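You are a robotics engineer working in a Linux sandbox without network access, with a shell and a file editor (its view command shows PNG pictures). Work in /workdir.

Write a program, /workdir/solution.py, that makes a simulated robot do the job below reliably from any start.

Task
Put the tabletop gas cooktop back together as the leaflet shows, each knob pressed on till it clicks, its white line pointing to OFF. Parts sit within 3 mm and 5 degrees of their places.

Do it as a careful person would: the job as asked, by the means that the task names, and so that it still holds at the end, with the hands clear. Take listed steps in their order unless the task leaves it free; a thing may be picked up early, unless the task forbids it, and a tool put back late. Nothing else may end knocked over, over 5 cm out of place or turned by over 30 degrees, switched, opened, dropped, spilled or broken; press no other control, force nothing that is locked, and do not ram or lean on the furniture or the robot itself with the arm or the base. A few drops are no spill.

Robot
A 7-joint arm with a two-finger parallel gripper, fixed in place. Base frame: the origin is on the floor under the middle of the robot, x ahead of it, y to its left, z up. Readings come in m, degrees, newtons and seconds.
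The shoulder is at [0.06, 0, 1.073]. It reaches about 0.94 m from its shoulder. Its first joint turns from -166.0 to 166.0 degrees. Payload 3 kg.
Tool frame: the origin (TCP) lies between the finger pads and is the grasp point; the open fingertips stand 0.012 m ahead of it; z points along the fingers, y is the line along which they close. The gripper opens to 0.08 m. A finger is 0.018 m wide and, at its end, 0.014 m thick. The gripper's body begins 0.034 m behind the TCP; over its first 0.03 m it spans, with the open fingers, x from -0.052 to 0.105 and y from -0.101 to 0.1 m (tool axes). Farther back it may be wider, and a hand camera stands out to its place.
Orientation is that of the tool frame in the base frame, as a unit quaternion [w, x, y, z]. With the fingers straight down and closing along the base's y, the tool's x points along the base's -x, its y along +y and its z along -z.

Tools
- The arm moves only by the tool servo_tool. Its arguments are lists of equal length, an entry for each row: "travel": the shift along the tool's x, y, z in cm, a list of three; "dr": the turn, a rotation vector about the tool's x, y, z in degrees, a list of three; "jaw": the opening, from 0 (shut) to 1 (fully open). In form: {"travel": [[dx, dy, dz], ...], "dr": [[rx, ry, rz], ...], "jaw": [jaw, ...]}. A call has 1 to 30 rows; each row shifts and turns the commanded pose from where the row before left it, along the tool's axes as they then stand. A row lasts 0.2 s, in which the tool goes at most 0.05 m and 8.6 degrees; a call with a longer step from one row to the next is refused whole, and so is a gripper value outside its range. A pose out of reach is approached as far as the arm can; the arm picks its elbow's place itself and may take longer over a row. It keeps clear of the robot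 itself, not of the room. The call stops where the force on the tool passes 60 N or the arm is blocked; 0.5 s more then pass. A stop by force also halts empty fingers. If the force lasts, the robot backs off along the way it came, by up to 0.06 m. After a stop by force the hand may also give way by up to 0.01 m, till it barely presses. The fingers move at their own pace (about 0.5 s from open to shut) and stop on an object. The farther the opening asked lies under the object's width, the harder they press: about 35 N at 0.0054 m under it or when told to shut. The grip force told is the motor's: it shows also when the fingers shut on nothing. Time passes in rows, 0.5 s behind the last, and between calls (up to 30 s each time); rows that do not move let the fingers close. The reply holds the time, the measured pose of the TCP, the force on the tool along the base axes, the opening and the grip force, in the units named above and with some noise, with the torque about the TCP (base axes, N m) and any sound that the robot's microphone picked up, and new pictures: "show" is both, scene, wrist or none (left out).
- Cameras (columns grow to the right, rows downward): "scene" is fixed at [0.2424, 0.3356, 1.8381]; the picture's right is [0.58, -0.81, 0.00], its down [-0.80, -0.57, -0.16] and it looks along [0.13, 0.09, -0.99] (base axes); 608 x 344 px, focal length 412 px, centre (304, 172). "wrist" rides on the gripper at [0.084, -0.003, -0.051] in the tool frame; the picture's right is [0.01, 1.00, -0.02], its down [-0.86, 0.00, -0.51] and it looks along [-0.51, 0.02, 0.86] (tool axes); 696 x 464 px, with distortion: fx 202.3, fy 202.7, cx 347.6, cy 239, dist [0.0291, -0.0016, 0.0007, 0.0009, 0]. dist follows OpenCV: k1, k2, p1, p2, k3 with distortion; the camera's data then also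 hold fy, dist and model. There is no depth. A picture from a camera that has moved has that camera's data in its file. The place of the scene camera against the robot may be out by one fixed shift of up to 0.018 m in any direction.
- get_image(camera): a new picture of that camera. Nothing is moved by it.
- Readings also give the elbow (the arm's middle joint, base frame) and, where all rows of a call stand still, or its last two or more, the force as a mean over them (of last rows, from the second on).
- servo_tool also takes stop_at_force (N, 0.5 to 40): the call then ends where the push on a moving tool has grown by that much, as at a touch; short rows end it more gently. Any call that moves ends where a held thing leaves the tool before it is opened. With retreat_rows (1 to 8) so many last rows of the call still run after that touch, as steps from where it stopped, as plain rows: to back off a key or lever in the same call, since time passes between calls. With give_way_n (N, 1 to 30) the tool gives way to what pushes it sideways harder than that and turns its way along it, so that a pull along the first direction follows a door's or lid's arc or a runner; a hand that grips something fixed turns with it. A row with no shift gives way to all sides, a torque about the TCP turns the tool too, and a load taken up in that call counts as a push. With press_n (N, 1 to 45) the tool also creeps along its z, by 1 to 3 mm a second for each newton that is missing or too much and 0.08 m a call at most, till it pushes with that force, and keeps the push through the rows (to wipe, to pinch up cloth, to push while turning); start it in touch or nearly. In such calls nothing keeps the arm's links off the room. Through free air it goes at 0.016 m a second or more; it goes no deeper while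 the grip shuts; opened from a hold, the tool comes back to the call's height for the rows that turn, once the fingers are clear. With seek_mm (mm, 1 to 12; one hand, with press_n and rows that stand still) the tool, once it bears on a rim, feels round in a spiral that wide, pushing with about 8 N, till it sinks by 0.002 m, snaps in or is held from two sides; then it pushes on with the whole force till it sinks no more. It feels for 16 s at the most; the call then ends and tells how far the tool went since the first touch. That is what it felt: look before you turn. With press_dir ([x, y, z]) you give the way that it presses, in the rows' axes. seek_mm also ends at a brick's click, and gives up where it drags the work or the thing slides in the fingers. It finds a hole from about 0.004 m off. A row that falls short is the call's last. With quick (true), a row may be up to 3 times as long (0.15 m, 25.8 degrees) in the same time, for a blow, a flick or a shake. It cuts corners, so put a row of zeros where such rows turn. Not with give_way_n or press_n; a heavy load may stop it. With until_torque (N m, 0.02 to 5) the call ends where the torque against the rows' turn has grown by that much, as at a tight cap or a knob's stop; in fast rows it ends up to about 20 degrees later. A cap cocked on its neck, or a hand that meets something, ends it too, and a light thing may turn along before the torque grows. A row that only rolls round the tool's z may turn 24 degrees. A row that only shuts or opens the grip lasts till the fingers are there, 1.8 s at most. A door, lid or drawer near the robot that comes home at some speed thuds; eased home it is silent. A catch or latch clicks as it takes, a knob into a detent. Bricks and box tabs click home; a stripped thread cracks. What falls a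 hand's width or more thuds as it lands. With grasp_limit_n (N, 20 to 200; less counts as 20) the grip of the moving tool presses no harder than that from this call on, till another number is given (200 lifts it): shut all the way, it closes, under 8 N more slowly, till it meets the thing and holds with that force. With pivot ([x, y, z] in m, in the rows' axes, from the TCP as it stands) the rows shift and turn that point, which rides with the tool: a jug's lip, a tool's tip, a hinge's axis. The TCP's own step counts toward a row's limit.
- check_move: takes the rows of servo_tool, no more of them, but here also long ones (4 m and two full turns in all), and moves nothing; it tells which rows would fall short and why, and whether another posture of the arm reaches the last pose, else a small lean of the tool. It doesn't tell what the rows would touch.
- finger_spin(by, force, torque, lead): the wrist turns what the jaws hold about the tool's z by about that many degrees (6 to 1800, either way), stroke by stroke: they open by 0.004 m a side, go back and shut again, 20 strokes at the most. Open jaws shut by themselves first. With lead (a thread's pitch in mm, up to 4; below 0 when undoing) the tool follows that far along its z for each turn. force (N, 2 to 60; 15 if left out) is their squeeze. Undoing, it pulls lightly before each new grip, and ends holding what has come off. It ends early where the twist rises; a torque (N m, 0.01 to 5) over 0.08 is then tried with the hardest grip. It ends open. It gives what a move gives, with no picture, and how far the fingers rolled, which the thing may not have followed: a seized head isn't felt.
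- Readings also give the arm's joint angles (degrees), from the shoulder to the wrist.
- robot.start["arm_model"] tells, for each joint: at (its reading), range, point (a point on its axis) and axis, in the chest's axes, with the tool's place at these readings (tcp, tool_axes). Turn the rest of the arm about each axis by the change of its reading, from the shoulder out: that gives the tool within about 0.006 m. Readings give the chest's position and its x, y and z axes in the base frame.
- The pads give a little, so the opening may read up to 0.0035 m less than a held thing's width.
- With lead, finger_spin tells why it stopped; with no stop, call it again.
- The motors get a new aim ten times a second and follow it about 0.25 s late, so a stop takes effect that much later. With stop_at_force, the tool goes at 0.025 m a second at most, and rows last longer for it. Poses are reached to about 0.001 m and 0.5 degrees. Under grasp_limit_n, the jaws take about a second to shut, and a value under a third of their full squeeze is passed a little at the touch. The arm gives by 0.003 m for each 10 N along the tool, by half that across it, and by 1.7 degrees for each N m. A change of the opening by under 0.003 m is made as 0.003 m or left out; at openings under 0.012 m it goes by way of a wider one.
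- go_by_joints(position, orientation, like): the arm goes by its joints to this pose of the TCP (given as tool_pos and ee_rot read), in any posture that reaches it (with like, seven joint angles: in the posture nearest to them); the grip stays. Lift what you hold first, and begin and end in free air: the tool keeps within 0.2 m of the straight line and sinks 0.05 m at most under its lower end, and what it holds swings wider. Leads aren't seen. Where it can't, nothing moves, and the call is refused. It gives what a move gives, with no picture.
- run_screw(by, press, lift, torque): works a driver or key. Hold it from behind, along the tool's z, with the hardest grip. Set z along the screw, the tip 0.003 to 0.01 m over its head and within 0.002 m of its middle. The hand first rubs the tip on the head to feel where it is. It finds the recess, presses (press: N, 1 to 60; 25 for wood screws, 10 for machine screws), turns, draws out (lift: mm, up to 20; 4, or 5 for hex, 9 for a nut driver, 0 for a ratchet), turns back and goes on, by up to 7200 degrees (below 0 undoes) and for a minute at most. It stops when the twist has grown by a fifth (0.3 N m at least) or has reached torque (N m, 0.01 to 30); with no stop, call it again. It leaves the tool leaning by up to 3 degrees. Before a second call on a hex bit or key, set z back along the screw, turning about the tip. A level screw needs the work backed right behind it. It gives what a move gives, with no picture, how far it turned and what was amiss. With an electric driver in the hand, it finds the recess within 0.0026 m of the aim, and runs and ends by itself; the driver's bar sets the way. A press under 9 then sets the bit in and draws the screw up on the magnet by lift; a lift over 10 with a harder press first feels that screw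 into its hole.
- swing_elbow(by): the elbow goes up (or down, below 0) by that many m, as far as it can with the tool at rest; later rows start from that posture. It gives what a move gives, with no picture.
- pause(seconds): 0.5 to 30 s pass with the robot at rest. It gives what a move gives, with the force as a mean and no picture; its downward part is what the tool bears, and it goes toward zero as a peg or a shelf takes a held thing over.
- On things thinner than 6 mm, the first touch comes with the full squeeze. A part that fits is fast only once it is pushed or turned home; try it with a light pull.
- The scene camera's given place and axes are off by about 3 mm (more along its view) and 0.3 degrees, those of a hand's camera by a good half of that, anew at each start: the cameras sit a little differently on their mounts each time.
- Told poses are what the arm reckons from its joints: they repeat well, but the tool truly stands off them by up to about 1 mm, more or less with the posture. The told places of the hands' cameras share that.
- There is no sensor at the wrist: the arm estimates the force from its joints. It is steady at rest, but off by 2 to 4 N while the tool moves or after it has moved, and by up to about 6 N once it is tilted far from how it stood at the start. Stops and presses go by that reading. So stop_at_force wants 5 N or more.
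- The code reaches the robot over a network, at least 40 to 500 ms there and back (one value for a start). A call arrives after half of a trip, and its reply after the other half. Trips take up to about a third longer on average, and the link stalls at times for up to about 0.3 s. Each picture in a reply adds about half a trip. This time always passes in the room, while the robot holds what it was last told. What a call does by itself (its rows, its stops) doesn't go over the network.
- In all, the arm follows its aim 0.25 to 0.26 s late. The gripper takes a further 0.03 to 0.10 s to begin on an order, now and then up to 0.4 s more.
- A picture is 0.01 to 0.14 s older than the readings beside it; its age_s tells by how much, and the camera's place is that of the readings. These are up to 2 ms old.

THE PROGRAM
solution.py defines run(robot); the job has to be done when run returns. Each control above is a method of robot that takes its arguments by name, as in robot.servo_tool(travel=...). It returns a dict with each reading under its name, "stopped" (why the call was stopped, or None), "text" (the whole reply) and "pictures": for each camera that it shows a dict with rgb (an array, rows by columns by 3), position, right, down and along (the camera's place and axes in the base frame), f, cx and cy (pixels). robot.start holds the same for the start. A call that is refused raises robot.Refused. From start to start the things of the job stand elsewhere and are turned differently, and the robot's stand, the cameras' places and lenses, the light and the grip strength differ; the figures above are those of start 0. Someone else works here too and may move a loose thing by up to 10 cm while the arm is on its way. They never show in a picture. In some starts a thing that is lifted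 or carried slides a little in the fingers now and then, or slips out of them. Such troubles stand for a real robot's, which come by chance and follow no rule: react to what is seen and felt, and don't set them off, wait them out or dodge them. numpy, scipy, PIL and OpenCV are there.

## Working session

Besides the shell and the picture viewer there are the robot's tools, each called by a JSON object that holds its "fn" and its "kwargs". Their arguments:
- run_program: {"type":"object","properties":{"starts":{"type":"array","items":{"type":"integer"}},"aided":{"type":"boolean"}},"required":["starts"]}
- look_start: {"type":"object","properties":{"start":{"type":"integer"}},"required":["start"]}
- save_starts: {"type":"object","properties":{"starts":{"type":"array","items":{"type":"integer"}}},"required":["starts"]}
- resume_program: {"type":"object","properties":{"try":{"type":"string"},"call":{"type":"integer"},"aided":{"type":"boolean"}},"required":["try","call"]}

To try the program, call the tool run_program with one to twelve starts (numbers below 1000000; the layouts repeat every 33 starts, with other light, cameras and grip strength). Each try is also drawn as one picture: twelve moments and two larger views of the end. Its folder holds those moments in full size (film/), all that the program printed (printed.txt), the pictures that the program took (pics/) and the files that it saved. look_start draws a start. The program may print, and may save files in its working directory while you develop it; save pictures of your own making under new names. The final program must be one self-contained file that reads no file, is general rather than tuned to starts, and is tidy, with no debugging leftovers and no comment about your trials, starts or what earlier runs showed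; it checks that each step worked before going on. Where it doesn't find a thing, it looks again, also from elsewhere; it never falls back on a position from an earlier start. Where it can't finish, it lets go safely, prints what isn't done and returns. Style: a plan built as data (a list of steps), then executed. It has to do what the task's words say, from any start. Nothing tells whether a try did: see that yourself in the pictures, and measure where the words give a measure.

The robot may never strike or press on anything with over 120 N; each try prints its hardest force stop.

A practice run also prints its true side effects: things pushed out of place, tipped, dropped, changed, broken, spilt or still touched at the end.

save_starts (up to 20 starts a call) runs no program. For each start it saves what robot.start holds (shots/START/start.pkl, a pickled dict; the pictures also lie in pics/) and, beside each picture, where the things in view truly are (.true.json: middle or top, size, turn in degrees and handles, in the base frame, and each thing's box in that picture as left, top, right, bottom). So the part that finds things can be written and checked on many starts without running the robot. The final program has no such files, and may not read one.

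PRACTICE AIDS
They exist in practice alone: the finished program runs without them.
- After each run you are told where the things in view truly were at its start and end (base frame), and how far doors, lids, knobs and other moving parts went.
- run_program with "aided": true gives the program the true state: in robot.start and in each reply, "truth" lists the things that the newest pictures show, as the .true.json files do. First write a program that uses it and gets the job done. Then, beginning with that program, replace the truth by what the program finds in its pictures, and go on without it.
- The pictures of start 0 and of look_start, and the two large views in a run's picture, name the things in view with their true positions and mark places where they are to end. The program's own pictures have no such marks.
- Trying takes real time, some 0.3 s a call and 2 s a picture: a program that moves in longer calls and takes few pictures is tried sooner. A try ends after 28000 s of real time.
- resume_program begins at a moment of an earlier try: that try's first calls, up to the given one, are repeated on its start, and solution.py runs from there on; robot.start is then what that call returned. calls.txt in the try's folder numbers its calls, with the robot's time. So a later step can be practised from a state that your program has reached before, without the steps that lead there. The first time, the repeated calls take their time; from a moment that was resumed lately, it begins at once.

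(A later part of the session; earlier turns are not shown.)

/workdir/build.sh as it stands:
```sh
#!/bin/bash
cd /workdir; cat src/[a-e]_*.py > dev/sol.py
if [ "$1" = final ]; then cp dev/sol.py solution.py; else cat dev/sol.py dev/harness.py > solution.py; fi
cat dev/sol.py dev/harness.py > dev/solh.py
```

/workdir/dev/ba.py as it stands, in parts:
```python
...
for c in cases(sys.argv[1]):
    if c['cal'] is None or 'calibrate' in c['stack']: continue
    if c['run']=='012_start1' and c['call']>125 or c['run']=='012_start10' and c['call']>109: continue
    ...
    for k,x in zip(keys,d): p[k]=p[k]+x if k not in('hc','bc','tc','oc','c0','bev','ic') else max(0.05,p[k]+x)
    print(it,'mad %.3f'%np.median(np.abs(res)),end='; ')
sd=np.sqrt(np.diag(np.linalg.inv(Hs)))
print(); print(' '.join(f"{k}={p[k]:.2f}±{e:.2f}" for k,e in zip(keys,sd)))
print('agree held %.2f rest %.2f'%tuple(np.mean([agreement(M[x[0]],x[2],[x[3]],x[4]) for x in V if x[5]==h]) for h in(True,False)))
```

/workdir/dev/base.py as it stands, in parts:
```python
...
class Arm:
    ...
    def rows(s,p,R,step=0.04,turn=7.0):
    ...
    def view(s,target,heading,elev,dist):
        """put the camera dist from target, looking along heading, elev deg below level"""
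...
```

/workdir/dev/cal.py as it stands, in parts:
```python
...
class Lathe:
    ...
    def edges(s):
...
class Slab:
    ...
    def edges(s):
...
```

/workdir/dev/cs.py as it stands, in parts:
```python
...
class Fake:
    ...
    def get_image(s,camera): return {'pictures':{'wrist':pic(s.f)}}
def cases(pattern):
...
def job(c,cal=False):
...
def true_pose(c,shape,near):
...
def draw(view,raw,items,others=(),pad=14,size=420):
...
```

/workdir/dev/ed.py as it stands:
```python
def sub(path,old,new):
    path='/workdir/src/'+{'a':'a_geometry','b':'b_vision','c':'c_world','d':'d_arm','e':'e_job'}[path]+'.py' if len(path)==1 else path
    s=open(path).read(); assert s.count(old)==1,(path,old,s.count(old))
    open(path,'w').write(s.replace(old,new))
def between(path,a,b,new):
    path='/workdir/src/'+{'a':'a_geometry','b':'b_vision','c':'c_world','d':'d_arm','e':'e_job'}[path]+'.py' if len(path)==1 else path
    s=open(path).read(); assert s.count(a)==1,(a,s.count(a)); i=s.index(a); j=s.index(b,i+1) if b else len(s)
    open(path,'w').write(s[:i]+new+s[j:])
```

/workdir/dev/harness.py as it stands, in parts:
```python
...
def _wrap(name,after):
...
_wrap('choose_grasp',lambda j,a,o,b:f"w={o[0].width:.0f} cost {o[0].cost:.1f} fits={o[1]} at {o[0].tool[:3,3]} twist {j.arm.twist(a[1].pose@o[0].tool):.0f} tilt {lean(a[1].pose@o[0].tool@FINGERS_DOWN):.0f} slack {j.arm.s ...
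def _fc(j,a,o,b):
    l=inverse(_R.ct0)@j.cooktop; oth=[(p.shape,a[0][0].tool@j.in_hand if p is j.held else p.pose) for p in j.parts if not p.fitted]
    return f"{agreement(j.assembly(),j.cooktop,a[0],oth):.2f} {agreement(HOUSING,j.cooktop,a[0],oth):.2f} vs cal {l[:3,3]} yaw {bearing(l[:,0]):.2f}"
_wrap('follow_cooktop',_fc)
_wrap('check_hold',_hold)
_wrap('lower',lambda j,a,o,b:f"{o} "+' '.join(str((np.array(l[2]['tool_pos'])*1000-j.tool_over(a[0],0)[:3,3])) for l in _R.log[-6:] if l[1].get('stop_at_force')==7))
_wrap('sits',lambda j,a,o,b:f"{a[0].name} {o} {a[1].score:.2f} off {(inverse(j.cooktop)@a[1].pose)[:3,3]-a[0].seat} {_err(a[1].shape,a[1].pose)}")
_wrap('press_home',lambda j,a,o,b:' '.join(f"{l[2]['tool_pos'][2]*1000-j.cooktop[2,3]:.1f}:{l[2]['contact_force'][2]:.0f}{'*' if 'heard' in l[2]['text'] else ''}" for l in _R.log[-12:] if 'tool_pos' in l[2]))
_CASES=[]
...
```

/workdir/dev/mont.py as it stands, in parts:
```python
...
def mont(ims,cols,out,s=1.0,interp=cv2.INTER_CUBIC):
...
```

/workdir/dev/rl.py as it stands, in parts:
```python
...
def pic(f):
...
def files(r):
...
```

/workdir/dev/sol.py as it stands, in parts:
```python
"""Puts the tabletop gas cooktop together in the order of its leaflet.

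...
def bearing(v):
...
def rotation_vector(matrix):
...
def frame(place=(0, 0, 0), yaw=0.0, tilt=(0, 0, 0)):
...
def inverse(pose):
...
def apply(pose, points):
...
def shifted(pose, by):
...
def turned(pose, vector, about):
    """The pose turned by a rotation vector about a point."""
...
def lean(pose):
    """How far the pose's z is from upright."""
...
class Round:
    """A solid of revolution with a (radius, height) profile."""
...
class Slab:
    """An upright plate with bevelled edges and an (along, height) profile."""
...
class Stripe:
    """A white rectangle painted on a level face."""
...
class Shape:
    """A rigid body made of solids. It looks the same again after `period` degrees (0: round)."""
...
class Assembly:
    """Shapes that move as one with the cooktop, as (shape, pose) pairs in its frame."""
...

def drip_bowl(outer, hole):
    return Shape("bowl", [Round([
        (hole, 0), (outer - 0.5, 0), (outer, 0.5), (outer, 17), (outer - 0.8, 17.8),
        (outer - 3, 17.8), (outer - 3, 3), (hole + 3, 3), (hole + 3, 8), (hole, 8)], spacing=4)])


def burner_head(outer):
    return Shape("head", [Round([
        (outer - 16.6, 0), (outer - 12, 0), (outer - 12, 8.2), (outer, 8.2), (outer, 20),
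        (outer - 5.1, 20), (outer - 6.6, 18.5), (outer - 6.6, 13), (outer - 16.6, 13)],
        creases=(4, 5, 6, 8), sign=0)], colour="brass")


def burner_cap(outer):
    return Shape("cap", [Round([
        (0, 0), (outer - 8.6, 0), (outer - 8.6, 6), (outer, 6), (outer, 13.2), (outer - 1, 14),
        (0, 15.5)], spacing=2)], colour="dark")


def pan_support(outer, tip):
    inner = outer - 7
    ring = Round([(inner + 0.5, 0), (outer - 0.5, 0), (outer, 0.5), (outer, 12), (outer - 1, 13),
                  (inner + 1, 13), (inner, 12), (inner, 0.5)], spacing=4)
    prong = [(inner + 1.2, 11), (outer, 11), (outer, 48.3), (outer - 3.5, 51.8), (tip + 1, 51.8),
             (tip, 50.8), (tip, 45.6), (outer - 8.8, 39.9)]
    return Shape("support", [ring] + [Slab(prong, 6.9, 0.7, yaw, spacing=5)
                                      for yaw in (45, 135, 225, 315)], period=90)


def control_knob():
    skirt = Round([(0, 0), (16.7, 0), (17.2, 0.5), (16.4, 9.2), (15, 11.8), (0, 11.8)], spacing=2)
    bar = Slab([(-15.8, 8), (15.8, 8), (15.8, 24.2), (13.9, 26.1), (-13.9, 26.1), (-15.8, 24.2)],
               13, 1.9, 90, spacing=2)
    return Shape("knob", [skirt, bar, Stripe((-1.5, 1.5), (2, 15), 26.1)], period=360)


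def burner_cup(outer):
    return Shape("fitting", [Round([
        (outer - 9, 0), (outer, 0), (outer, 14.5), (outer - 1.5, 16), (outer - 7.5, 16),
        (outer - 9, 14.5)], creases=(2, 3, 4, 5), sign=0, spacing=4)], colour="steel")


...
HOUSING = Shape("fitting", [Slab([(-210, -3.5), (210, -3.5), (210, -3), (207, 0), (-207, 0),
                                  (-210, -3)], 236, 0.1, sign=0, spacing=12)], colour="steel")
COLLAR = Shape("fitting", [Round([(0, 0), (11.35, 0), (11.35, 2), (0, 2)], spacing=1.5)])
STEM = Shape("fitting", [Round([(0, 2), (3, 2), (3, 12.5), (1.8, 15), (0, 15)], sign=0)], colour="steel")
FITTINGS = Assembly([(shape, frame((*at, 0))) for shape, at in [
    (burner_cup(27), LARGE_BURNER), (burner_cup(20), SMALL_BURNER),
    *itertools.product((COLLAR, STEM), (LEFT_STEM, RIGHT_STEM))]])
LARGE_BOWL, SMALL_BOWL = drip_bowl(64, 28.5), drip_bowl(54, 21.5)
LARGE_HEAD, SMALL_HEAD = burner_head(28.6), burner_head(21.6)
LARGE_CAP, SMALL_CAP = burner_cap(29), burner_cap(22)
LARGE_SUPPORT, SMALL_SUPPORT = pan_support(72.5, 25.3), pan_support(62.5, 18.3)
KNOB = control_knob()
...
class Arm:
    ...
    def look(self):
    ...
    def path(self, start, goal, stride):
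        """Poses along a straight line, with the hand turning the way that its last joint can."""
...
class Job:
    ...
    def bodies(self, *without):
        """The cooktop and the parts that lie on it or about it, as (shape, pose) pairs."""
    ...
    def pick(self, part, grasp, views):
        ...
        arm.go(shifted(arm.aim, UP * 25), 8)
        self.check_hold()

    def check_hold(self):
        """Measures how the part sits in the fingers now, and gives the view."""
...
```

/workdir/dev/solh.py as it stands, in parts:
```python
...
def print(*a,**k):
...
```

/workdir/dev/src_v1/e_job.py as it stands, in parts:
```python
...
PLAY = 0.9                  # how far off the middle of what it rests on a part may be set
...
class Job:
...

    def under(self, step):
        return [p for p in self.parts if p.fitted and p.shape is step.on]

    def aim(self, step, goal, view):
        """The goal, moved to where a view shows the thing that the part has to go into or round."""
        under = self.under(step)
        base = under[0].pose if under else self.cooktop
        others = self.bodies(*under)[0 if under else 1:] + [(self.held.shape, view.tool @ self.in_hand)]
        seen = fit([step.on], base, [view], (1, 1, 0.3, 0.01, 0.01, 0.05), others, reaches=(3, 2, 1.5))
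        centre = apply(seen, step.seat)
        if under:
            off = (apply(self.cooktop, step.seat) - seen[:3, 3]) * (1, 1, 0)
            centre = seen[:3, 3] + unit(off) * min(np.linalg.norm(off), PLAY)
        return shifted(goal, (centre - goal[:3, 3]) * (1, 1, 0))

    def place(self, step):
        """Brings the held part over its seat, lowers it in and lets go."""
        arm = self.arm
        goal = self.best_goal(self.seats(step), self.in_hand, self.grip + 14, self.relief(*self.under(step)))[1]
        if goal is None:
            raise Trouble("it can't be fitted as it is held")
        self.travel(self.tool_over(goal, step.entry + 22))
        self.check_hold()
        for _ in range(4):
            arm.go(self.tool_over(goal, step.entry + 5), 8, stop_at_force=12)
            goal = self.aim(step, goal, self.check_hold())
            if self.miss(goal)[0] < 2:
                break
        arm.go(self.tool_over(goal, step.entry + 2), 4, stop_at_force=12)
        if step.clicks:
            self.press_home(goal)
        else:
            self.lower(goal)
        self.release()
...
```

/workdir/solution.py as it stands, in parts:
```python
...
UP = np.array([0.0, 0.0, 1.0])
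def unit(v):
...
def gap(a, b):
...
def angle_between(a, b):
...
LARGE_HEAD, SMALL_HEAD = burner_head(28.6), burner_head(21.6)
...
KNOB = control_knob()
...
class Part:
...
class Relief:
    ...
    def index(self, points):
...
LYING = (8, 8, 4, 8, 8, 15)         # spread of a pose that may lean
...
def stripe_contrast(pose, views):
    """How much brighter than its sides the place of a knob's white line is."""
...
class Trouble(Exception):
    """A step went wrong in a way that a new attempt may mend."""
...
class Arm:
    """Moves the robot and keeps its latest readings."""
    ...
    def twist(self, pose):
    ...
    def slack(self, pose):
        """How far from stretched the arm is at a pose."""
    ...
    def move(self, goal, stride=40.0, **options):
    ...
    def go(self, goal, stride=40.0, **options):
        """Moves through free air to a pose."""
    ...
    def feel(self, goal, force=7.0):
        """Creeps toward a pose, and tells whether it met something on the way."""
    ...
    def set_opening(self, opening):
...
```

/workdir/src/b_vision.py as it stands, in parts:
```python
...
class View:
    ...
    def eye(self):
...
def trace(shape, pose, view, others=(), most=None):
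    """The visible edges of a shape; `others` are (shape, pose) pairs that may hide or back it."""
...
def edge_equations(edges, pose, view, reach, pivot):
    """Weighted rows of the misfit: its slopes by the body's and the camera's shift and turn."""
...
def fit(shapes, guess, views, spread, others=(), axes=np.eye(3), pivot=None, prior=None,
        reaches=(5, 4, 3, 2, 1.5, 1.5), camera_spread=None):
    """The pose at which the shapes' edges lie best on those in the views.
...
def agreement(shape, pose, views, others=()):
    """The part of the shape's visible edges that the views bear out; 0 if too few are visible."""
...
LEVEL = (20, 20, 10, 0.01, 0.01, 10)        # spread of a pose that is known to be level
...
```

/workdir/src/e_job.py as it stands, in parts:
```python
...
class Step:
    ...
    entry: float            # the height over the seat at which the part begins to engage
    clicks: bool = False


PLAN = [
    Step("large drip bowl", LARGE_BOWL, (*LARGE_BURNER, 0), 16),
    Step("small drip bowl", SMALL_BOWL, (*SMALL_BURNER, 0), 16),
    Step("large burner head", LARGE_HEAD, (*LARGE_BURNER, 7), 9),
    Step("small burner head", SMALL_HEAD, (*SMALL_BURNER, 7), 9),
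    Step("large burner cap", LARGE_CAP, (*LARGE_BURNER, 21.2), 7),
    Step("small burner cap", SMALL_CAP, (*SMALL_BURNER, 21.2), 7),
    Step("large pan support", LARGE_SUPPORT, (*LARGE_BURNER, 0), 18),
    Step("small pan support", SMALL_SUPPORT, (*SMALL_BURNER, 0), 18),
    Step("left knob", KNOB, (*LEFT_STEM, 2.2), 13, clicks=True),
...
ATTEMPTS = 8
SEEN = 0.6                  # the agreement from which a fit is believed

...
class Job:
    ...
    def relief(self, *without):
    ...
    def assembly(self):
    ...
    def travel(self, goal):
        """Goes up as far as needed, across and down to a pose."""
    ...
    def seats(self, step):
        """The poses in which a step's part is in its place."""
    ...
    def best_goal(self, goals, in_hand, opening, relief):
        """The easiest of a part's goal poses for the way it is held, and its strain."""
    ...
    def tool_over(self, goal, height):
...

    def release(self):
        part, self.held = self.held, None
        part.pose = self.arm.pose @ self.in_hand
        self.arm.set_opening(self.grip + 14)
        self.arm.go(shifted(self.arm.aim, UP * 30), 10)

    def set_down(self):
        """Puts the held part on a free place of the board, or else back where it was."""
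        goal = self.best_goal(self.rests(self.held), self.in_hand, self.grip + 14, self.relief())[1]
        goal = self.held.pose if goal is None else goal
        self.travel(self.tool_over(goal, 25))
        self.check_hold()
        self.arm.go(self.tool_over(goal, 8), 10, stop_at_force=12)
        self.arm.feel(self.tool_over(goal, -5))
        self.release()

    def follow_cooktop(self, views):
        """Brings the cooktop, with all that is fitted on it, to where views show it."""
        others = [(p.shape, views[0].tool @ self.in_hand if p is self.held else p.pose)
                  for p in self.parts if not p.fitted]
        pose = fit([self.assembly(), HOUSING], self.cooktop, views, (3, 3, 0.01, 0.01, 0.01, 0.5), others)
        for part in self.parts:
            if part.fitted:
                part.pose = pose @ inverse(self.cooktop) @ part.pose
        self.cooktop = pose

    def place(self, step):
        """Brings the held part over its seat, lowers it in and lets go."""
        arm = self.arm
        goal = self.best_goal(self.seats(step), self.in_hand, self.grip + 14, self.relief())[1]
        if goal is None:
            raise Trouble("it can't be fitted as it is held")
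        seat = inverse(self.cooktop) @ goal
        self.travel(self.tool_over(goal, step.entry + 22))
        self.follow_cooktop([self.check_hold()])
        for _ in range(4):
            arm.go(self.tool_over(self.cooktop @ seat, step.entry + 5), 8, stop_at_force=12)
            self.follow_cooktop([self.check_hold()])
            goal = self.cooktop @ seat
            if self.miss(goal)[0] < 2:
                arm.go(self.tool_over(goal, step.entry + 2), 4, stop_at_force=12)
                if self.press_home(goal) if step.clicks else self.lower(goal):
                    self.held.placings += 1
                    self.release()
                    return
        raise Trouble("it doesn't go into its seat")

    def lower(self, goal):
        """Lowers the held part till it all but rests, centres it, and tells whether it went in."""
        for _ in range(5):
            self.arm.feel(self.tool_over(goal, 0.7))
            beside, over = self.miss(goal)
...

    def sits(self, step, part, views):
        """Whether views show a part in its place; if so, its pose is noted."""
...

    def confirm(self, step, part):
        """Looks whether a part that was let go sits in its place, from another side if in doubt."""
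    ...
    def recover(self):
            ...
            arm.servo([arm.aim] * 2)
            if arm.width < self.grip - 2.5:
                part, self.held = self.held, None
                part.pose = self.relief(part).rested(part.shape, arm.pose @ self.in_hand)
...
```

```bash
cd /workdir && python - <<'E'
import sys; sys.path.insert(0,'dev')
from ed import *
between('a','def drip_bowl(','def burner_cup(','''def drip_bowl(outer, hole):
    return Shape("bowl", [Round([
        (hole + 1.1, 0), (outer - 0.7, 0), (outer, 0.7), (outer, 17.3), (outer - 0.8, 18.1),
        (outer - 3, 18.1), (outer - 3, 3), (hole + 3, 3), (hole + 3, 8), (hole, 8), (hole, 1.1)], spacing=4)])


def burner_head(outer):
    return Shape("head", [Round([
        (outer - 16.4, 0), (outer - 12, 0), (outer - 12, 8.3), (outer, 8.3), (outer, 20),
        (outer - 5.05, 20), (outer - 6.6, 18.5), (outer - 6.6, 13), (outer - 16.4, 13)],
        creases=(4, 5, 6, 8), sign=0)], colour="brass")


def burner_cap(outer):
    return Shape("cap", [Round([
        (0, 0), (outer - 8.5, 0), (outer - 8.5, 5.8), (outer, 5.8), (outer, 13.6), (outer - 2, 15.1),
        (0, 15.9)], spacing=2)], colour="dark")


def pan_support(outer, tip):
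    inner = outer - 7.2
    ring = Round([(inner + 1.6, 0), (outer, 0), (outer, 12.2), (outer - 0.8, 13),
                  (inner + 0.8, 13), (inner, 12.2), (inner, 1.6)], spacing=4)
    prong = [(inner + 1.3, 11), (outer, 11), (outer, 48.4), (outer - 3.6, 52), (tip + 1, 52),
             (tip, 51), (tip, 45.4), (outer - 8.8, 40.1)]
    return Shape("support", [ring] + [Slab(prong, 7.1, 0.7, yaw, spacing=5)
                                      for yaw in (45, 135, 225, 315)], period=90)


def control_knob():
    skirt = Round([(0, 0), (16.9, 0), (17.3, 0.4), (16.5, 9.3), (14.9, 11.1), (0, 11.1)], spacing=2)
    bar = Slab([(-15.8, 8), (15.8, 8), (15.8, 24.3), (13.9, 26.2), (-13.9, 26.2), (-15.8, 24.3)],
               12.9, 1.9, 90, spacing=2)
    return Shape("knob", [skirt, bar, Stripe((-1.35, 1.35), (1.9, 14.65), 26.6)], period=360)


''')
sub('a','drip_bowl(64, 28.5), drip_bowl(54, 21.5)','drip_bowl(63.9, 28.1), drip_bowl(53.9, 21.1)')
sub('a','burner_head(28.6), burner_head(21.6)','burner_head(28.55), burner_head(21.55)')
sub('a','pan_support(72.5, 25.3), pan_support(62.5, 18.3)','pan_support(72.5, 25.1), pan_support(62.5, 18.1)')
E
./build.sh; cd dev; cat > ba2.py <<'E'
from cs import *
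def make(p):
    def cup(o): 
        return Shape("fitting",[Round([(o-p['w'],0),(o+p['o'],0),(o+p['o'],p['z1']),(o-p['c1'],p['H']),(o-p['c2'],p['H']),(o-p['w'],p['z2'])],creases=(2,3,4,5),sign=0,spacing=4)],colour='steel')
    col=Shape("fitting",[Round([(0,0),(p['cr0'],0),(p['cr'],p['ch']),(0,p['ch'])],spacing=1.5)])
    st=Shape("fitting",[Round([(0,2),(3,2),(p['sr'],p['sz']),(p['st'],p['sh']),(0,p['sh'])],sign=0)],colour='steel')
    F=Assembly([(s,frame((*at,0))) for s,at in[(cup(27),(p['x1'],30)),(cup(20),(p['x2'],30)),*itertools.product((col,st),((-p['sx'],p['sy']),(p['sx'],p['sy'])))]])
    H=Shape("fitting",[Slab([(-p['a'],-3.5),(p['a'],-3.5),(p['a'],-3),(p['b'],0),(-p['b'],0),(-p['a'],-3)],p['t'],0.1,sign=0,spacing=12)],colour='steel')
    for s in(F,H): s.edges=np.c_[s.edges,np.arange(len(s.edges))]
    return F,H
p=dict(w=9,o=0,z1=14.5,c1=1.5,H=16,c2=7.5,z2=14.5,cr0=11.5,cr=11.5,ch=2,sr=3,sz=12.5,st=1.8,sh=15,x1=-105,x2=115,sx=45,sy=-88,a=210,b=207,t=236)
keys=list(p); p0=dict(p); G=[]
C=cases(sys.argv[1])
for run in sorted(set(c['run'] for c in C)):
    cc=[c for c in C if c['run']==run and 'calibrate' in c['stack']]
    G.append([cc[0]['cal'],cc[0]['cal'],[job(c).arm.look() for c in cc],cc])
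SP=np.array((20,20,.3,.01,.01,10,2,2,3,.2,.2,.2))
for it in range(4):
    M=make(p); D=[make({**p,k:p[k]+1e-4}) for k in keys]; Hs=np.eye(len(keys))/0.5**2; g=-np.array([p[k]-p0[k] for k in keys])/0.5**2; res=[]
    for x in G:
        prior,pose,views,_=x
        pose=x[1]=fit(list(M),pose,views,SP[:6],prior=prior,reaches=(6,5,4,3,2,1.5) if it==0 else(1.5,),camera_spread=tuple(SP[6:]))
        As,rs,ws,Js=[],[],[],[]; cen=pose[:3,3]
        for v in views:
            for L,s in enumerate(M):
                t=trace(s,pose,v); A,r,w=edge_equations(t,pose,v,1.5,cen); idx=t.rows[:,17].astype(int)
                Js.append(np.stack([(((d[L].edges[idx,:3]-s.edges[idx,:3])/1e-4)@pose[:3,:3].T*A[:,:3]).sum(1) if len(d[L].edges)==len(s.edges) else 0*r for d in D],1)); As.append(A); rs.append(r); ws.append(w/(1+(r/0.4)**2)**2*0.5)
        A,r,w,J=map(np.concatenate,(As,rs,ws,Js)); cor=inverse(views[0].told)@views[0].camera
        K=np.diag(1/SP**2); sofar=np.r_[cen-prior[:3,3],rotation_vector(pose@inverse(prior)),cor[:3,3],rotation_vector(cor)]
        N=np.linalg.inv(A.T*w@A+K); B=J.T*w@A
        Hs+=J.T*w@J-B@N@B.T; g+=J.T*w@r-B@N@(A.T*w@r-K@sofar); res+=list(r[w>0])
    d=np.linalg.solve(Hs,g)
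    for k,x in zip(keys,d): p[k]+=x
    print(it,'mad %.3f'%np.median(np.abs(res)),end='; ')
sd=np.sqrt(np.diag(np.linalg.inv(Hs)))
print(); print(' '.join(f"{k}={p[k]:.2f}±{e:.2f}" for k,e in zip(keys,sd)))
for x in G: print([round(agreement(s,x[1],x[2]),2) for s in M],(inverse(x[0])@x[1])[:3,3],(inverse(x[2][0].told)@x[2][0].camera)[:3,3])
x=G[1]; ims=[]
for k in(0,1):
    v=x[2][k]; raw=pic(x[3][k]['file'])['rgb']
    for i in(0,2): s,q=M[0].members[i]; ims.append(draw(v,raw,[(s,x[1]@q,(0,255,0))]+([(M[0].members[4][0],x[1]@q,(255,0,0))] if i else []),size=400))
    ims.append(draw(v,raw,[(M[1],x[1],(255,0,0))],size=1200)[200:600,700:1100] if k else draw(v,raw,[(M[1],x[1],(255,0,0))],size=1200)[450:850,800:])
mont(ims,3,'/workdir/pics/m.png')
E
python ba2.py '012*'
```

```text
0 mad 0.402; 1 mad 0.371; 2 mad 0.357; 3 mad 0.346; 
w=8.81±0.09 o=-0.20±0.06 z1=14.70±0.12 c1=1.53±0.06 H=16.45±0.11 c2=7.55±0.07 z2=14.60±0.16 cr0=11.52±0.05 cr=11.55±0.08 ch=2.01±0.21 sr=2.88±0.17 sz=12.48±0.45 st=1.76±0.33 sh=14.96±0.42 x1=-105.09±0.09 x2=114.83±0.09 sx=45.06±0.05 sy=-87.77±0.07 a=210.00±0.50 b=207.00±0.50 t=236.26±0.11
[0.68, 0.67] [ 0.08 -0.09 -0.7 ] [ 1.08 -1.15  2.28]
[0.73, 0.77] [ 0.17 -0.47 -0.23] [ 0.99  2.33 -2.32]
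[0.69, 0.73] [ 0.25 -0.43 -0.26] [ 0.95 -1.76 -7.06]
[0.73, 0.79] [ 0.17 -0.08 -0.69] [0.17 0.28 3.96]
```

View /workdir/pics/m.png

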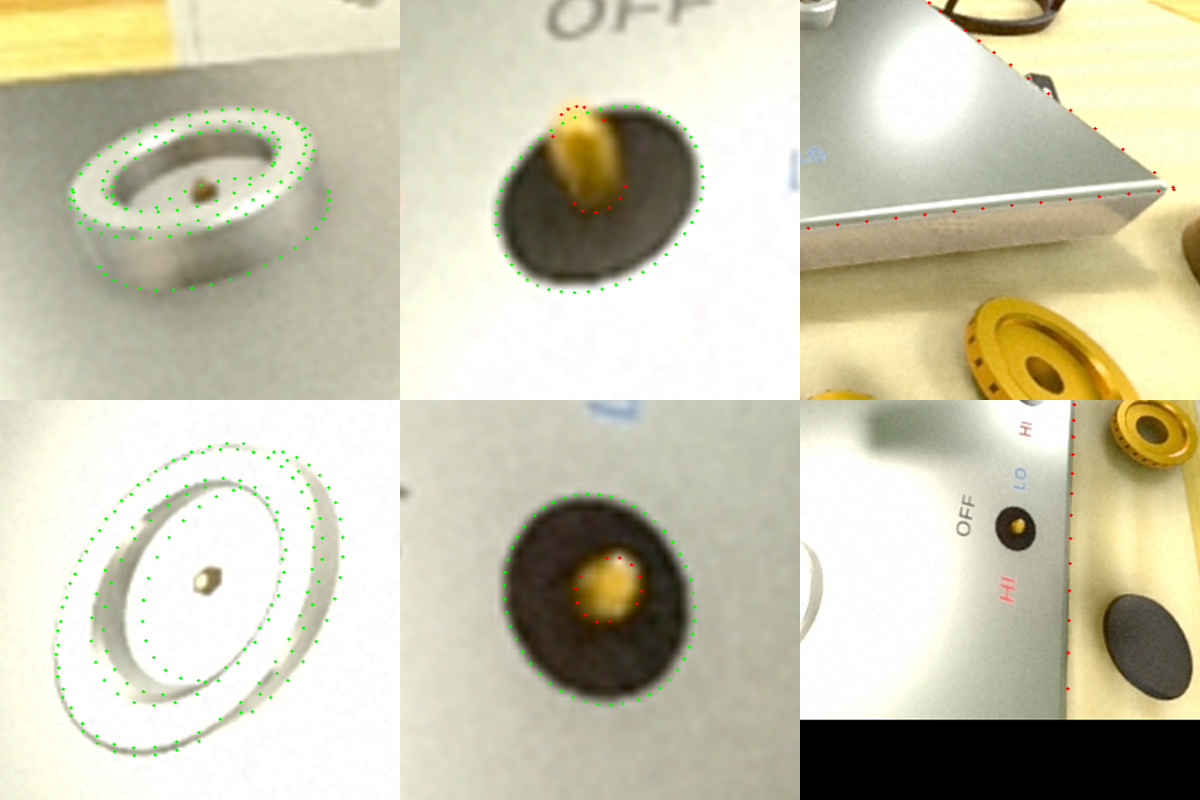

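```bash
cd /workdir && python - <<'E'
import sys; sys.path.insert(0,'dev')
from ed import *
sub('a','''        (outer - 9, 0), (outer, 0), (outer, 14.5), (outer - 1.5, 16), (outer - 7.5, 16),
        (outer - 9, 14.5)]''','''        (outer - 8.7, 0), (outer, 0), (outer, 14.6), (outer - 1.4, 16.2), (outer - 7.4, 16.2),
        (outer - 8.7, 14.6)]''')
sub('a','burner_cup(27)','burner_cup(26.9)'); sub('a','burner_cup(20)','burner_cup(19.9)')
sub('a','(11.35, 0), (11.35, 2)','(11.55, 0), (11.55, 2)')
E
./build.sh; cd dev; cat > c1.py <<'E'
from cs import *
C=cases(sys.argv[1])
def cal(views,pose,parts):
    """joint adjustment of the camera, the cooktop and loose parts"""
    CS=np.array((2,2,3,.2,.2,.2)); items=[[[FITTINGS,HOUSING],pose,pose,np.array((20,20,.1,.01,.01,10)),()]]+[[[s],p,p,np.array((8,8,.3,.1,.1,15)),o] for s,p,o in parts]
    for reach in (4,3,2,1.5,1.5):
        cor=inverse(views[0].told)@views[0].camera; H=np.diag(1/CS**2); g=-H@np.r_[cor[:3,3],rotation_vector(cor)]; back=[]
        for it in items:
            shapes,prior,p,sp,o=it; cen=apply(p,shapes[0].middle)
            tr=[(trace(s,p,v,o),v) for s in shapes for v in views]; tr=[x for x in tr if len(x[0].rows)>8]
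            A,r,w=map(np.concatenate,zip(*[edge_equations(t,p,v,reach,cen) for t,v in tr])); w=w/(1+(r/(0.4*reach))**2)**2
            K=np.diag(1/sp**2); a,J=A[:,:6],A[:,6:]; N=np.linalg.inv(a.T*w@a+K); B=J.T*w@a; b=a.T*w@r-K@np.r_[cen-apply(prior,shapes[0].middle),rotation_vector(p@inverse(prior))]
            H+=J.T*w@J-B@N@B.T; g+=J.T*w@r-B@N@b; back.append((N,B,b,cen))
        d=np.linalg.solve(H,g)
        for v in views: v.camera=v.camera@frame(d[:3],tilt=d[3:])
        for it,(N,B,b,cen) in zip(items,back):
            s=N@(b-B.T@d); it[2]=shifted(turned(it[2],s[3:],cen),s[:3])
    return items[0][2]
out={}
for run in sorted(set(c['run'] for c in C)):
    R=[c for c in C if c['run']==run]
    cc=[c for c in R if 'calibrate' in c['stack']]; first=next(c for c in R if 'locate' in c['stack']); j0=job(first,True)
    for mode in(0,1):
        views=[job(c).arm.look() for c in cc]
        pose=fit([FITTINGS,HOUSING],cc[0]['cal'],views,LEVEL,reaches=(7,6,5,4,3,2),camera_spread=(2,2,3,.2,.2,.2)); pose[2,3]=cc[0]['cal'][2,3]
        pose=fit([FITTINGS],pose,views,(20,20,.1,.01,.01,10),reaches=(4,3,2,2,1.5,1.5),camera_spread=(2,2,3,.2,.2,.2))
        if mode: pose=cal(views,pose,[(p.shape,frame((*p.pose[:2,3],pose[2,3]-50),bearing(p.pose[:,0])),j0.bodies(p)) for p in j0.parts if lean(p.pose)<2 and abs(p.pose[2,3]-pose[2,3]+50)<2])
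        cor=inverse(views[0].told)@views[0].camera; out[run]=(pose,cor)
        E=[];L=[]
        for c in R:
            if 'check_hold' not in c['stack']: continue
            j=job(c,True); j.cooktop=pose; j.arm.correction=cor; v=j.check_hold(); s=j.held.shape
            tp,tilt=true_pose(c,s,v.tool@j.in_hand)
            if tp is None: continue
            d=(j.in_hand-j.as_taken)[:3,3]
            E.append(np.r_[(v.tool@j.in_hand-tp)[:3,3],j.in_hand[1,3] if s.kind!='bowl' else np.nan,d[2]-(j.held.pose[2,3]-pose[2,3]+50) if 'pick' in c['stack'] and j.held.pose[2,3]<pose[2,3]-40 else np.nan])
            if 'place' in c['stack']:
                oth=[(p.shape,v.tool@j.in_hand if p is j.held else p.pose) for p in j.parts]
                L.append((inverse(pose)@fit([FITTINGS,HOUSING],pose,[v],(3,3,.01,.01,.01,.01),oth))[:2,3])
        t=next(t for t in cc[0]['truth'] if 'tabletop' in t['name'])
        print(run,mode,'cam',cor[:3,3],rotation_vector(cor),'ct-true',pose[:2,3]-np.array(t['centre'][:2])*1000,'| held-true',np.nanmedian(E,0)[:3],'y,dz',np.nanmedian(E,0)[3:],'local',np.median(L,0),np.std(L,0))
pickle.dump(out,open('recal.pkl','wb'))
E
python c1.py '012*' 2>&1 | grep -v -i warn
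```

```text
  print(run,mode,'cam',cor[:3,3],rotation_vector(cor),'ct-true',pose[:2,3]-np.array(t['centre'][:2])*1000,'| held-true',np.nanmedian(E,0)[:3],'y,dz',np.nanmedian(E,0)[3:],'local',np.median(L,0),np.std(L,0))
012_start1 0 cam [ 1.21 -0.51  1.77] [ 0.01  0.1  -0.25] ct-true [-3.75 -0.38] | held-true [0.02 0.04 1.12] y,dz [  nan -0.33] local [-1.85  0.7 ] [1.31 0.3 ]
Traceback (most recent call last):
  File "/workdir/dev/c1.py", line 27, in <module>
    if mode: pose=cal(views,pose,[(p.shape,frame((*p.pose[:2,3],pose[2,3]-50),bearing(p.pose[:,0])),j0.bodies(p)) for p in j0.parts if lean(p.pose)<2 and abs(p.pose[2,3]-pose[2,3]+50)<2])
                  ~~~^^^^^^^^^^^^^^^^^^^^^^^^^^^^^^^^^^^^^^^^^^^^^^^^^^^^^^^^^^^^^^^^^^^^^^^^^^^^^^^^^^^^^^^^^^^^^^^^^^^^^^^^^^^^^^^^^^^^^^^^^^^^^^^^^^^^^^^^^^^^^^^^^^^^^^^^^^^^^^^^^^^^^^
  File "/workdir/dev/c1.py", line 11, in cal
    A,r,w=map(np.concatenate,zip(*[edge_equations(t,p,v,reach,cen) for t,v in tr])); w=w/(1+(r/(0.4*reach))**2)**2
    ^^^^^
ValueError: not enough values to unpack (expected 3, got 0)
```

```bash
cd /workdir/dev; python - <<'E'
s=open('c1.py').read()
s=s.replace("for s,p,o in parts]","for s,p,o in parts if sum(trace(s,p,v,o).share>0.5 for v in views)>1]")
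open('c1.py','w').write(s)
E
python -W ignore c1.py '012*'
```

```text
012_start1 0 cam [ 1.21 -0.51  1.77] [ 0.01  0.1  -0.25] ct-true [-3.75 -0.38] | held-true [0.02 0.04 1.12] y,dz [  nan -0.33] local [-1.85  0.7 ] [1.31 0.3 ]
012_start1 1 cam [ 1.07 -0.72  1.72] [-0.03  0.1  -0.14] ct-true [-3.69 -0.45] | held-true [-0.15 -0.21  1.06] y,dz [  nan -0.44] local [-0.82  0.75] [1.16 0.4 ]
012_start10 0 cam [ 0.51  2.81 -2.12] [-0.16 -0.06  0.15] ct-true [-4.9  -2.89] | held-true [-0.91  0.22  0.04] y,dz [-0.05 -0.32] local [-0.46  0.32] [0.18 0.55]
012_start10 1 cam [ 0.25  3.29 -1.85] [-0.04  0.04 -0.13] ct-true [-5.18 -2.99] | held-true [-0.77  0.5  -0.13] y,dz [ 0.01 -0.34] local [-0.35  0.9 ] [0.14 0.15]
012_start11 0 cam [ 0.72 -1.05 -6.88] [-0.18 -0.19 -0.1 ] ct-true [-3.74 -1.87] | held-true [-0.26 -0.13  0.58] y,dz [ 0.22 -0.37] local [-0.4  -0.04] [0.58 0.58]
012_start11 1 cam [ 0.64 -0.58 -6.61] [-0.06 -0.14 -0.2 ] ct-true [-3.95 -1.94] | held-true [-0.01 -0.01  0.4 ] y,dz [ 0.28 -0.33] local [-0.55  0.26] [0.57 0.64]
012_start4 0 cam [-0.03  0.6   3.46] [-0.09  0.08  0.  ] ct-true [-2.92  0.25] | held-true [0.7  0.32 1.21] y,dz [ 0.65 -0.07] local [ 0.36 -0.74] [0.67 0.75]
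012_start4 1 cam [0.51 0.16 3.54] [-0.17 -0.06  0.05] ct-true [-2.93  0.13] | held-true [0.5  0.46 0.98] y,dz [ 0.92 -0.03] local [-0.02 -0.82] [0.78 0.82]
```

```bash
cd /workdir && python - <<'E'
import sys; sys.path.insert(0,'dev')
from ed import *
sub('e','''    clicks: bool = False
''','''    on: Shape = None        # the part that it has to be centred on
    clicks: bool = False
''')
for n,on in (('large burner cap','LARGE_HEAD'),('small burner cap','SMALL_HEAD'),('large pan support','LARGE_BOWL'),('small pan support','SMALL_BOWL')):
    s=open('src/e_job.py').read(); i=s.index(f'    Step("{n}"'); j=s.index('),\n',i)
    open('src/e_job.py','w').write(s[:j]+f', on={on}'+s[j:])
sub('e','SEEN = 0.6 ','PLAY = 0.6                  # how far off the middle of what it goes onto a part may be aimed\nSEEN = 0.6 ')
between('e','    def release(self','    def set_down(','''    def release(self):
        """Lets go and rises. A part that clings to a finger is taken back down and stripped off."""
        arm, low = self.arm, self.arm.aim
        self.held.pose = arm.pose @ self.in_hand
        for clung in (False, True, True):
            if clung:
                arm.feel(low)
            arm.set_opening(self.grip + 7)
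            if clung:
                for pose in (shifted(low, -UP * 10), low @ frame(tilt=(0, 12, 0)), low):
                    arm.feel(pose, 14)
            arm.go(shifted(low, UP * 35), 10)
            arm.set_opening(0)
            if not self.still_held():
                self.held = None
                return
        raise Trouble("it clings to a finger")

    def still_held(self):
        return self.arm.width > max(self.grip - 5, 1.5)

''')
between('e','    def follow_cooktop(self','    def lower(','''    def under(self, step):
        return [p for p in self.parts if p.fitted and p.shape is step.on]

    def aim(self, step, seat, view):
        """The seat, moved toward where a view shows the thing that the part goes into or round."""
        under = self.under(step)
        others = [(p.shape, view.tool @ self.in_hand if p is self.held else p.pose)
                  for p in self.parts if p not in under] + [(HOUSING, self.cooktop)]
        shape, pose = (step.on, under[0].pose) if under else (FITTINGS, self.cooktop)
        seen = fit([shape], pose, [view], (1, 1, 0.01, 0.01, 0.01, 0.01), others, reaches=(4, 3, 2, 1.5))
        off = (apply(seen, (0, 0, 0) if under else step.seat) - seat[:3, 3]) * (1, 1, 0)
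        return shifted(seat, unit(off) * max(0.0, np.linalg.norm(off) - PLAY))

    def place(self, step):
        """Brings the held part over its seat, lowers it in and lets go."""
        arm = self.arm
        seat = goal = self.best_goal(self.seats(step), self.in_hand, self.grip + 7, self.relief())[1]
        if seat is None:
            raise Trouble("it can't be fitted as it is held")
        self.travel(self.tool_over(goal, step.entry + 22))
        self.check_hold()
        for _ in range(4):
            arm.go(self.tool_over(goal, step.entry + 5), 8, stop_at_force=12)
            goal = self.aim(step, seat, self.check_hold())
            if self.miss(goal)[0] < 2.5:
                arm.go(self.tool_over(goal, step.entry + 2), 4, stop_at_force=12)
                if self.press_home(goal) if step.clicks else self.lower(goal):
                    self.held.placings += 1
                    self.release()
                    return
        raise Trouble("it doesn't go into its seat")

''')
sub('e','self.tool_over(goal, 0.7)','self.tool_over(goal, 0.5)')
between('e','    def sits(self','    def confirm(','''    def follow_cooktop(self, views):
        """Notes it where views show that the cooktop has been shifted, with all that is on it."""
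        shapes = [self.assembly(), HOUSING]
        others = [(p.shape, p.pose) for p in self.parts if not p.fitted]
        pose = fit(shapes, self.cooktop, views, (5, 5, 0.01, 0.01, 0.01, 2), others, reaches=(8, 6, 4, 3, 2, 1.5))
        before, after = (np.mean([agreement(s, p, views, others) for s in shapes]) for p in (self.cooktop, pose))
        if after > max(before + 0.15, 0.5):
            for part in self.parts:
                if part.fitted:
                    part.pose = pose @ inverse(self.cooktop) @ part.pose
            self.cooktop = pose

    def sits(self, step, part, views):
        """Whether views show a part in its place; if so, its pose is noted."""
        shape, others = part.shape, self.bodies(part)
        seat = min(self.seats(step), key=lambda s: angle_between(s, part.pose))
        flat = fit([shape], seat, views, (2, 2, 0.01, 0.01, 0.01, 3), others, reaches=(4, 3, 2, 1.5))
        free = fit([shape], flat, views, LYING, others)
        score, free_score = (agreement(shape, pose, views, others) for pose in (flat, free))
        if lean(free) < 3 and gap(free, flat) < 2.5:
            score = max(score, free_score)
        off_centre = any(np.hypot(*(flat - p.pose)[:2, 3]) > 1.1 for p in self.under(step))
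        turned_round = shape is KNOB and stripe_contrast(flat, views) < stripe_contrast(flat @ frame(yaw=180), views)
        if (score < max(SEEN - 0.1, free_score - 0.12) or angle_between(flat, seat) > 4 or turned_round
                or gap(flat, seat) > (2.1 if off_centre and part.placings < 3 else 3.2)):
            return False
        part.pose, part.score = flat, score
        return True

''')
sub('e','''            if arm.width < self.grip - 2.5:
''','''            if not self.still_held():
''')
sub('e','self.grip + 14, self.relief())[1]\n        goal = self','self.grip + 7, self.relief())[1]\n        goal = self')
H='/workdir/dev/harness.py'
between(H,'def _fc(',"_wrap('check_hold'",'''def _fc(j,a,o,b):
    sh=[j.assembly(),HOUSING]; oth=[(p.shape,p.pose) for p in j.parts if not p.fitted]
    pose=fit(sh,j.cooktop,a[0],(5,5,.01,.01,.01,2),oth,reaches=(8,6,4,3,2,1.5)); l=inverse(_R.ct0)@pose
    s=' '.join(f"{agreement(s,p,a[0],oth):.2f}" for p in(_R.ct0,pose) for s in sh)+f" seen {l[:2,3]} yaw {bearing(l[:,0]):.2f}"+(' !!FOLLOWED' if j.cooktop is not _R.ct0 else '')
    _R.ct0=j.cooktop; return s
_wrap('follow_cooktop',_fc)
_wrap('aim',lambda j,a,o,b:f"goal {(inverse(j.cooktop)@o)[:2,3]-a[0].seat[:2]} off {(j.arm.pose@j.in_hand-o)[:3,3]} twist {j.arm.twist(j.arm.pose):.0f} slack {j.arm.slack(j.arm.pose):.0f}")
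''')
E
./build.sh final; cd dev; python - <<'E'
from cs import *
c=[c for c in cases('012_start10') if c['call']==107][0]
j=job(c); j.check_hold()
st,log,m=files('012_start10')
x=f'''

def run(robot):
    np.set_printoptions(precision=1,suppress=True)
    class R:
        def servo_tool(s,**k):
            o=robot.servo_tool(**k); T={{t['name']:t for t in (o.get('truth') or [])}}
            h=T.get('small burner head'); c=T.get('tabletop gas cooktop')
            print(np.array(o['tool_pos'])*1000,'w %.1f'%(o['width']*1000),'F',o['contact_force'],h and (h['centre'],h['tilt']),c and c['centre'][:2],(o['stopped'] or '')[:20]); return o
    j=Job.__new__(Job); a=j.arm=Arm.__new__(Arm); a.robot=R(); robot.get_image(camera='wrist'); a.reading=robot.start; a.opening=0; a.aim=a.pose; a.clicks=0
    j.held=Part(SMALL_HEAD,np.eye(4)); j.in_hand=np.array({j.in_hand.tolist()}); j.grip={j.grip}
    print('cam z',apply(a.pose,(84,0,-51))[2],apply(a.pose@frame(tilt=(0,12,0)),(84,0,-51))[2])
    j.release()
'''
open('/workdir/solution.py','a').write(x)
E
```

```text
(no output)
```

{"fn": "resume_program", "kwargs": {"try": "012_start10", "call": 109, "aided": true}}

```text
start 10: the program ran to its end; ended at 225 s after 12 calls; force stops 0; side effects: none; picture: runs/015_start10/film.png
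truly, at the start (base frame, m): large drip bowl middle [0.371, 0.671, 0.763], turned -57.0 degrees; large burner head middle [0.527, 0.33, 0.764], turned -124.0 degrees; large burner cap middle [0.415, 0.516, 0.762], turned 3.0 degrees; large pan support middle [0.514, 0.776, 0.78], turned -57.0 degrees; small drip bowl middle [0.672, 0.158, 0.763], turned -55.0 degrees; small burner head middle [0.593, 0.28, 0.764], turned 4.0 degrees; small burner cap middle [0.466, 0.452, 0.762], turned -152.0 degrees; small pan support middle [0.911, 0.278, 0.78], turned -155.0 degrees; cooktop knob middle [0.285, 0.751, 0.767], turned 137.0 degrees; cooktop knob middle [0.755, 0.256, 0.767], turned 89.0 degrees
truly, at the end (base frame, m): large drip bowl middle [0.623, 0.584, 0.813], turned -55.0 degrees; large burner head middle [0.623, 0.584, 0.821], turned -107.0 degrees; large burner cap middle [0.415, 0.516, 0.762], turned 3.0 degrees; large pan support middle [0.514, 0.776, 0.78], turned -57.0 degrees; small drip bowl middle [0.743, 0.401, 0.813], turned -52.0 degrees; small burner head middle [0.743, 0.401, 0.821], turned 17.0 degrees; small burner cap middle [0.466, 0.451, 0.762], turned -152.0 degrees; small pan support middle [0.911, 0.278, 0.78], turned -155.0 degrees; cooktop knob middle [0.285, 0.751, 0.767], turned 137.0 degrees; cooktop knob middle [0.755, 0.256, 0.767], turned 89.0 degrees; tabletop gas cooktop middle [0.658, 0.483, 0.787], turned -57.0 degrees; cooktop board middle [0.62, 0.457, 0.75], turned -57.0 degrees; cooktop leaflet middle [0.924, 0.621, 0.879], turned -56.0 degrees
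cam z 882.261137943527 898.5873377354606
[741.4 401.6 831. ] w 49.6 F [-2.7, 2.8, -1.1] ([0.744, 0.398, 0.822], 0) [0.659, 0.481] 
[742.2 400.6 866. ] w 49.8 F [-0.2, -0.5, -1.1] ([0.745, 0.397, 0.857], 0) [0.659, 0.481] 
[742.2 400.7 866.2] w 42.6 F [0.1, -0.8, 0.0] ([0.743, 0.4, 0.857], 0) [0.659, 0.481] 
[742.6 400.3 830.3] w 42.6 F [0.2, -1.2, 0.2] ([0.744, 0.4, 0.821], 0) [0.659, 0.481] 
[743.6 399.2 830.8] w 49.1 F [1.4, -3.1, -0.5] ([0.743, 0.402, 0.821], 1) [0.658, 0.483] 
[740.5 404.7 824.1] w 49.9 F [-2.7, 5.6, 5.6] ([0.739, 0.407, 0.835], 50) [0.658, 0.483] 
[737.6 398.2 824.9] w 49.4 F [0.6, 0.2, -0.8] ([0.743, 0.401, 0.821], 0) [0.658, 0.483] 
[737.1 397.9 825. ] w 49.4 F [-1.1, 0.4, -1.1] ([0.743, 0.401, 0.821], 0) [0.658, 0.483] 
[734.2 396.2 860. ] w 49.4 F [0.1, 1.7, -1.5] ([0.743, 0.401, 0.821], 0) [0.658, 0.483] 
[741.4 400.7 866.1] w 49.4 F [-0.7, -0.5, -1.2] ([0.743, 0.401, 0.821], 0) [0.658, 0.483] 
[741.4 400.5 865.8] w 0.0 F [-0.8, -0.4, -1.3] ([0.743, 0.401, 0.821], 0) [0.658, 0.483]
```

```bash
cd /workdir && python - <<'E'
import sys; sys.path.insert(0,'dev')
from ed import *
for f in('e','/workdir/solution.py'):
    sub(f,'''                for pose in (shifted(low, -UP * 10), low @ frame(tilt=(0, 12, 0)), low):
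                    arm.feel(pose, 14)
''','''                arm.feel(low @ frame(tilt=(0, 15, 0)), 14)
                arm.move(low, 2)
''')
sub('e','is taken back down and stripped off','is taken back down and rocked off')
E
```

```text
(no output)
```

{"fn": "resume_program", "kwargs": {"try": "012_start10", "call": 109, "aided": true}}

```text
start 10: the program ran to its end; ended at 222 s after 11 calls; force stops 0; side effects: none; picture: runs/016_start10/film.png
truly, at the start (base frame, m): large drip bowl middle [0.371, 0.671, 0.763], turned -57.0 degrees; large burner head middle [0.527, 0.33, 0.764], turned -124.0 degrees; large burner cap middle [0.415, 0.516, 0.762], turned 3.0 degrees; large pan support middle [0.514, 0.776, 0.78], turned -57.0 degrees; small drip bowl middle [0.672, 0.158, 0.763], turned -55.0 degrees; small burner head middle [0.593, 0.28, 0.764], turned 4.0 degrees; small burner cap middle [0.466, 0.452, 0.762], turned -152.0 degrees; small pan support middle [0.911, 0.278, 0.78], turned -155.0 degrees; cooktop knob middle [0.285, 0.751, 0.767], turned 137.0 degrees; cooktop knob middle [0.755, 0.256, 0.767], turned 89.0 degrees
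truly, at the end (base frame, m): large drip bowl middle [0.623, 0.584, 0.813], turned -55.0 degrees; large burner head middle [0.623, 0.584, 0.821], turned -107.0 degrees; large burner cap middle [0.415, 0.516, 0.762], turned 3.0 degrees; large pan support middle [0.514, 0.776, 0.78], turned -57.0 degrees; small drip bowl middle [0.743, 0.401, 0.813], turned -52.0 degrees; small burner head middle [0.743, 0.402, 0.821], turned 11.0 degrees; small burner cap middle [0.466, 0.451, 0.762], turned -152.0 degrees; small pan support middle [0.911, 0.278, 0.78], turned -155.0 degrees; cooktop knob middle [0.285, 0.751, 0.767], turned 137.0 degrees; cooktop knob middle [0.755, 0.256, 0.767], turned 89.0 degrees; tabletop gas cooktop middle [0.658, 0.483, 0.787], turned -57.0 degrees; cooktop board middle [0.62, 0.457, 0.75], turned -57.0 degrees; cooktop leaflet middle [0.924, 0.621, 0.879], turned -56.0 degrees
cam z 882.261137943527 898.5873377354606
[741.4 401.6 831. ] w 49.6 F [-2.7, 2.8, -1.1] ([0.744, 0.398, 0.822], 0) [0.659, 0.481] 
[742.2 400.6 866. ] w 49.8 F [-0.2, -0.5, -1.1] ([0.745, 0.397, 0.857], 0) [0.659, 0.481] 
[742.2 400.7 866.2] w 42.6 F [0.1, -0.8, 0.0] ([0.743, 0.4, 0.857], 0) [0.659, 0.481] 
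[742.6 400.3 830.3] w 42.6 F [0.2, -1.2, 0.2] ([0.744, 0.4, 0.821], 0) [0.659, 0.481] 
[743.6 399.2 830.8] w 49.1 F [1.4, -3.1, -0.5] ([0.743, 0.402, 0.821], 1) [0.658, 0.483] 
[740.4 400.1 830.3] w 49.4 F [0.3, 1.7, -0.3] ([0.743, 0.402, 0.821], 0) [0.658, 0.483] 
[741.  399.9 830.3] w 49.4 F [-0.7, 2.2, -1.6] ([0.743, 0.402, 0.821], 0) [0.658, 0.483] 
[735.7 396.4 864.6] w 49.4 F [0.4, 0.0, -2.1] ([0.743, 0.402, 0.821], 0) [0.658, 0.483] 
[741.6 400.6 866.3] w 49.4 F [-1.6, 1.0, -1.7] ([0.743, 0.402, 0.821], 0) [0.658, 0.483] 
[741.7 400.4 866. ] w 0.0 F [-1.5, 1.1, -1.8] ([0.743, 0.402, 0.821], 0) [0.658, 0.483]
```

```bash
cd /workdir && tail -8 runs/016_start10/calls.txt | cut -c1-300; sed -i "s/(o\['stopped'\] or '')\[:20\]); return o/o['ee_rot'],[l for l in o['text'].split('\\\\n') if l.split(':')[0] not in ('t','tool_pos','ee_rot','contact_force','ft_torque','width','finger_force','joint angles','elbow','chest position','chest axes')] if abs(np.array(k['dr'])).max()>1 else '',np.sum(k['dr'],0)); return o/" solution.py; tail -12 solution.py | cut -c1-100
```

```text
113 205.8 s servo_tool
114 211.6 s servo_tool
115 213.9 s servo_tool
116 215.5 s servo_tool
117 217.2 s servo_tool
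118 219.1 s servo_tool
119 220.6 s servo_tool
120 222.2 s servo_tool

def run(robot):
    np.set_printoptions(precision=1,suppress=True)
    class R:
        def servo_tool(s,**k):
            o=robot.servo_tool(**k); T={t['name']:t for t in (o.get('truth') or [])}
            h=T.get('small burner head'); c=T.get('tabletop gas cooktop')
            print(np.array(o['tool_pos'])*1000,'w %.1f'%(o['width']*1000),'F',o['contact_force'],h a
    j=Job.__new__(Job); a=j.arm=Arm.__new__(Arm); a.robot=R(); robot.get_image(camera='wrist'); a.re
    j.held=Part(SMALL_HEAD,np.eye(4)); j.in_hand=np.array([[-0.8678672773100826, -0.4967941978718985
    print('cam z',apply(a.pose,(84,0,-51))[2],apply(a.pose@frame(tilt=(0,12,0)),(84,0,-51))[2])
    j.release()
```

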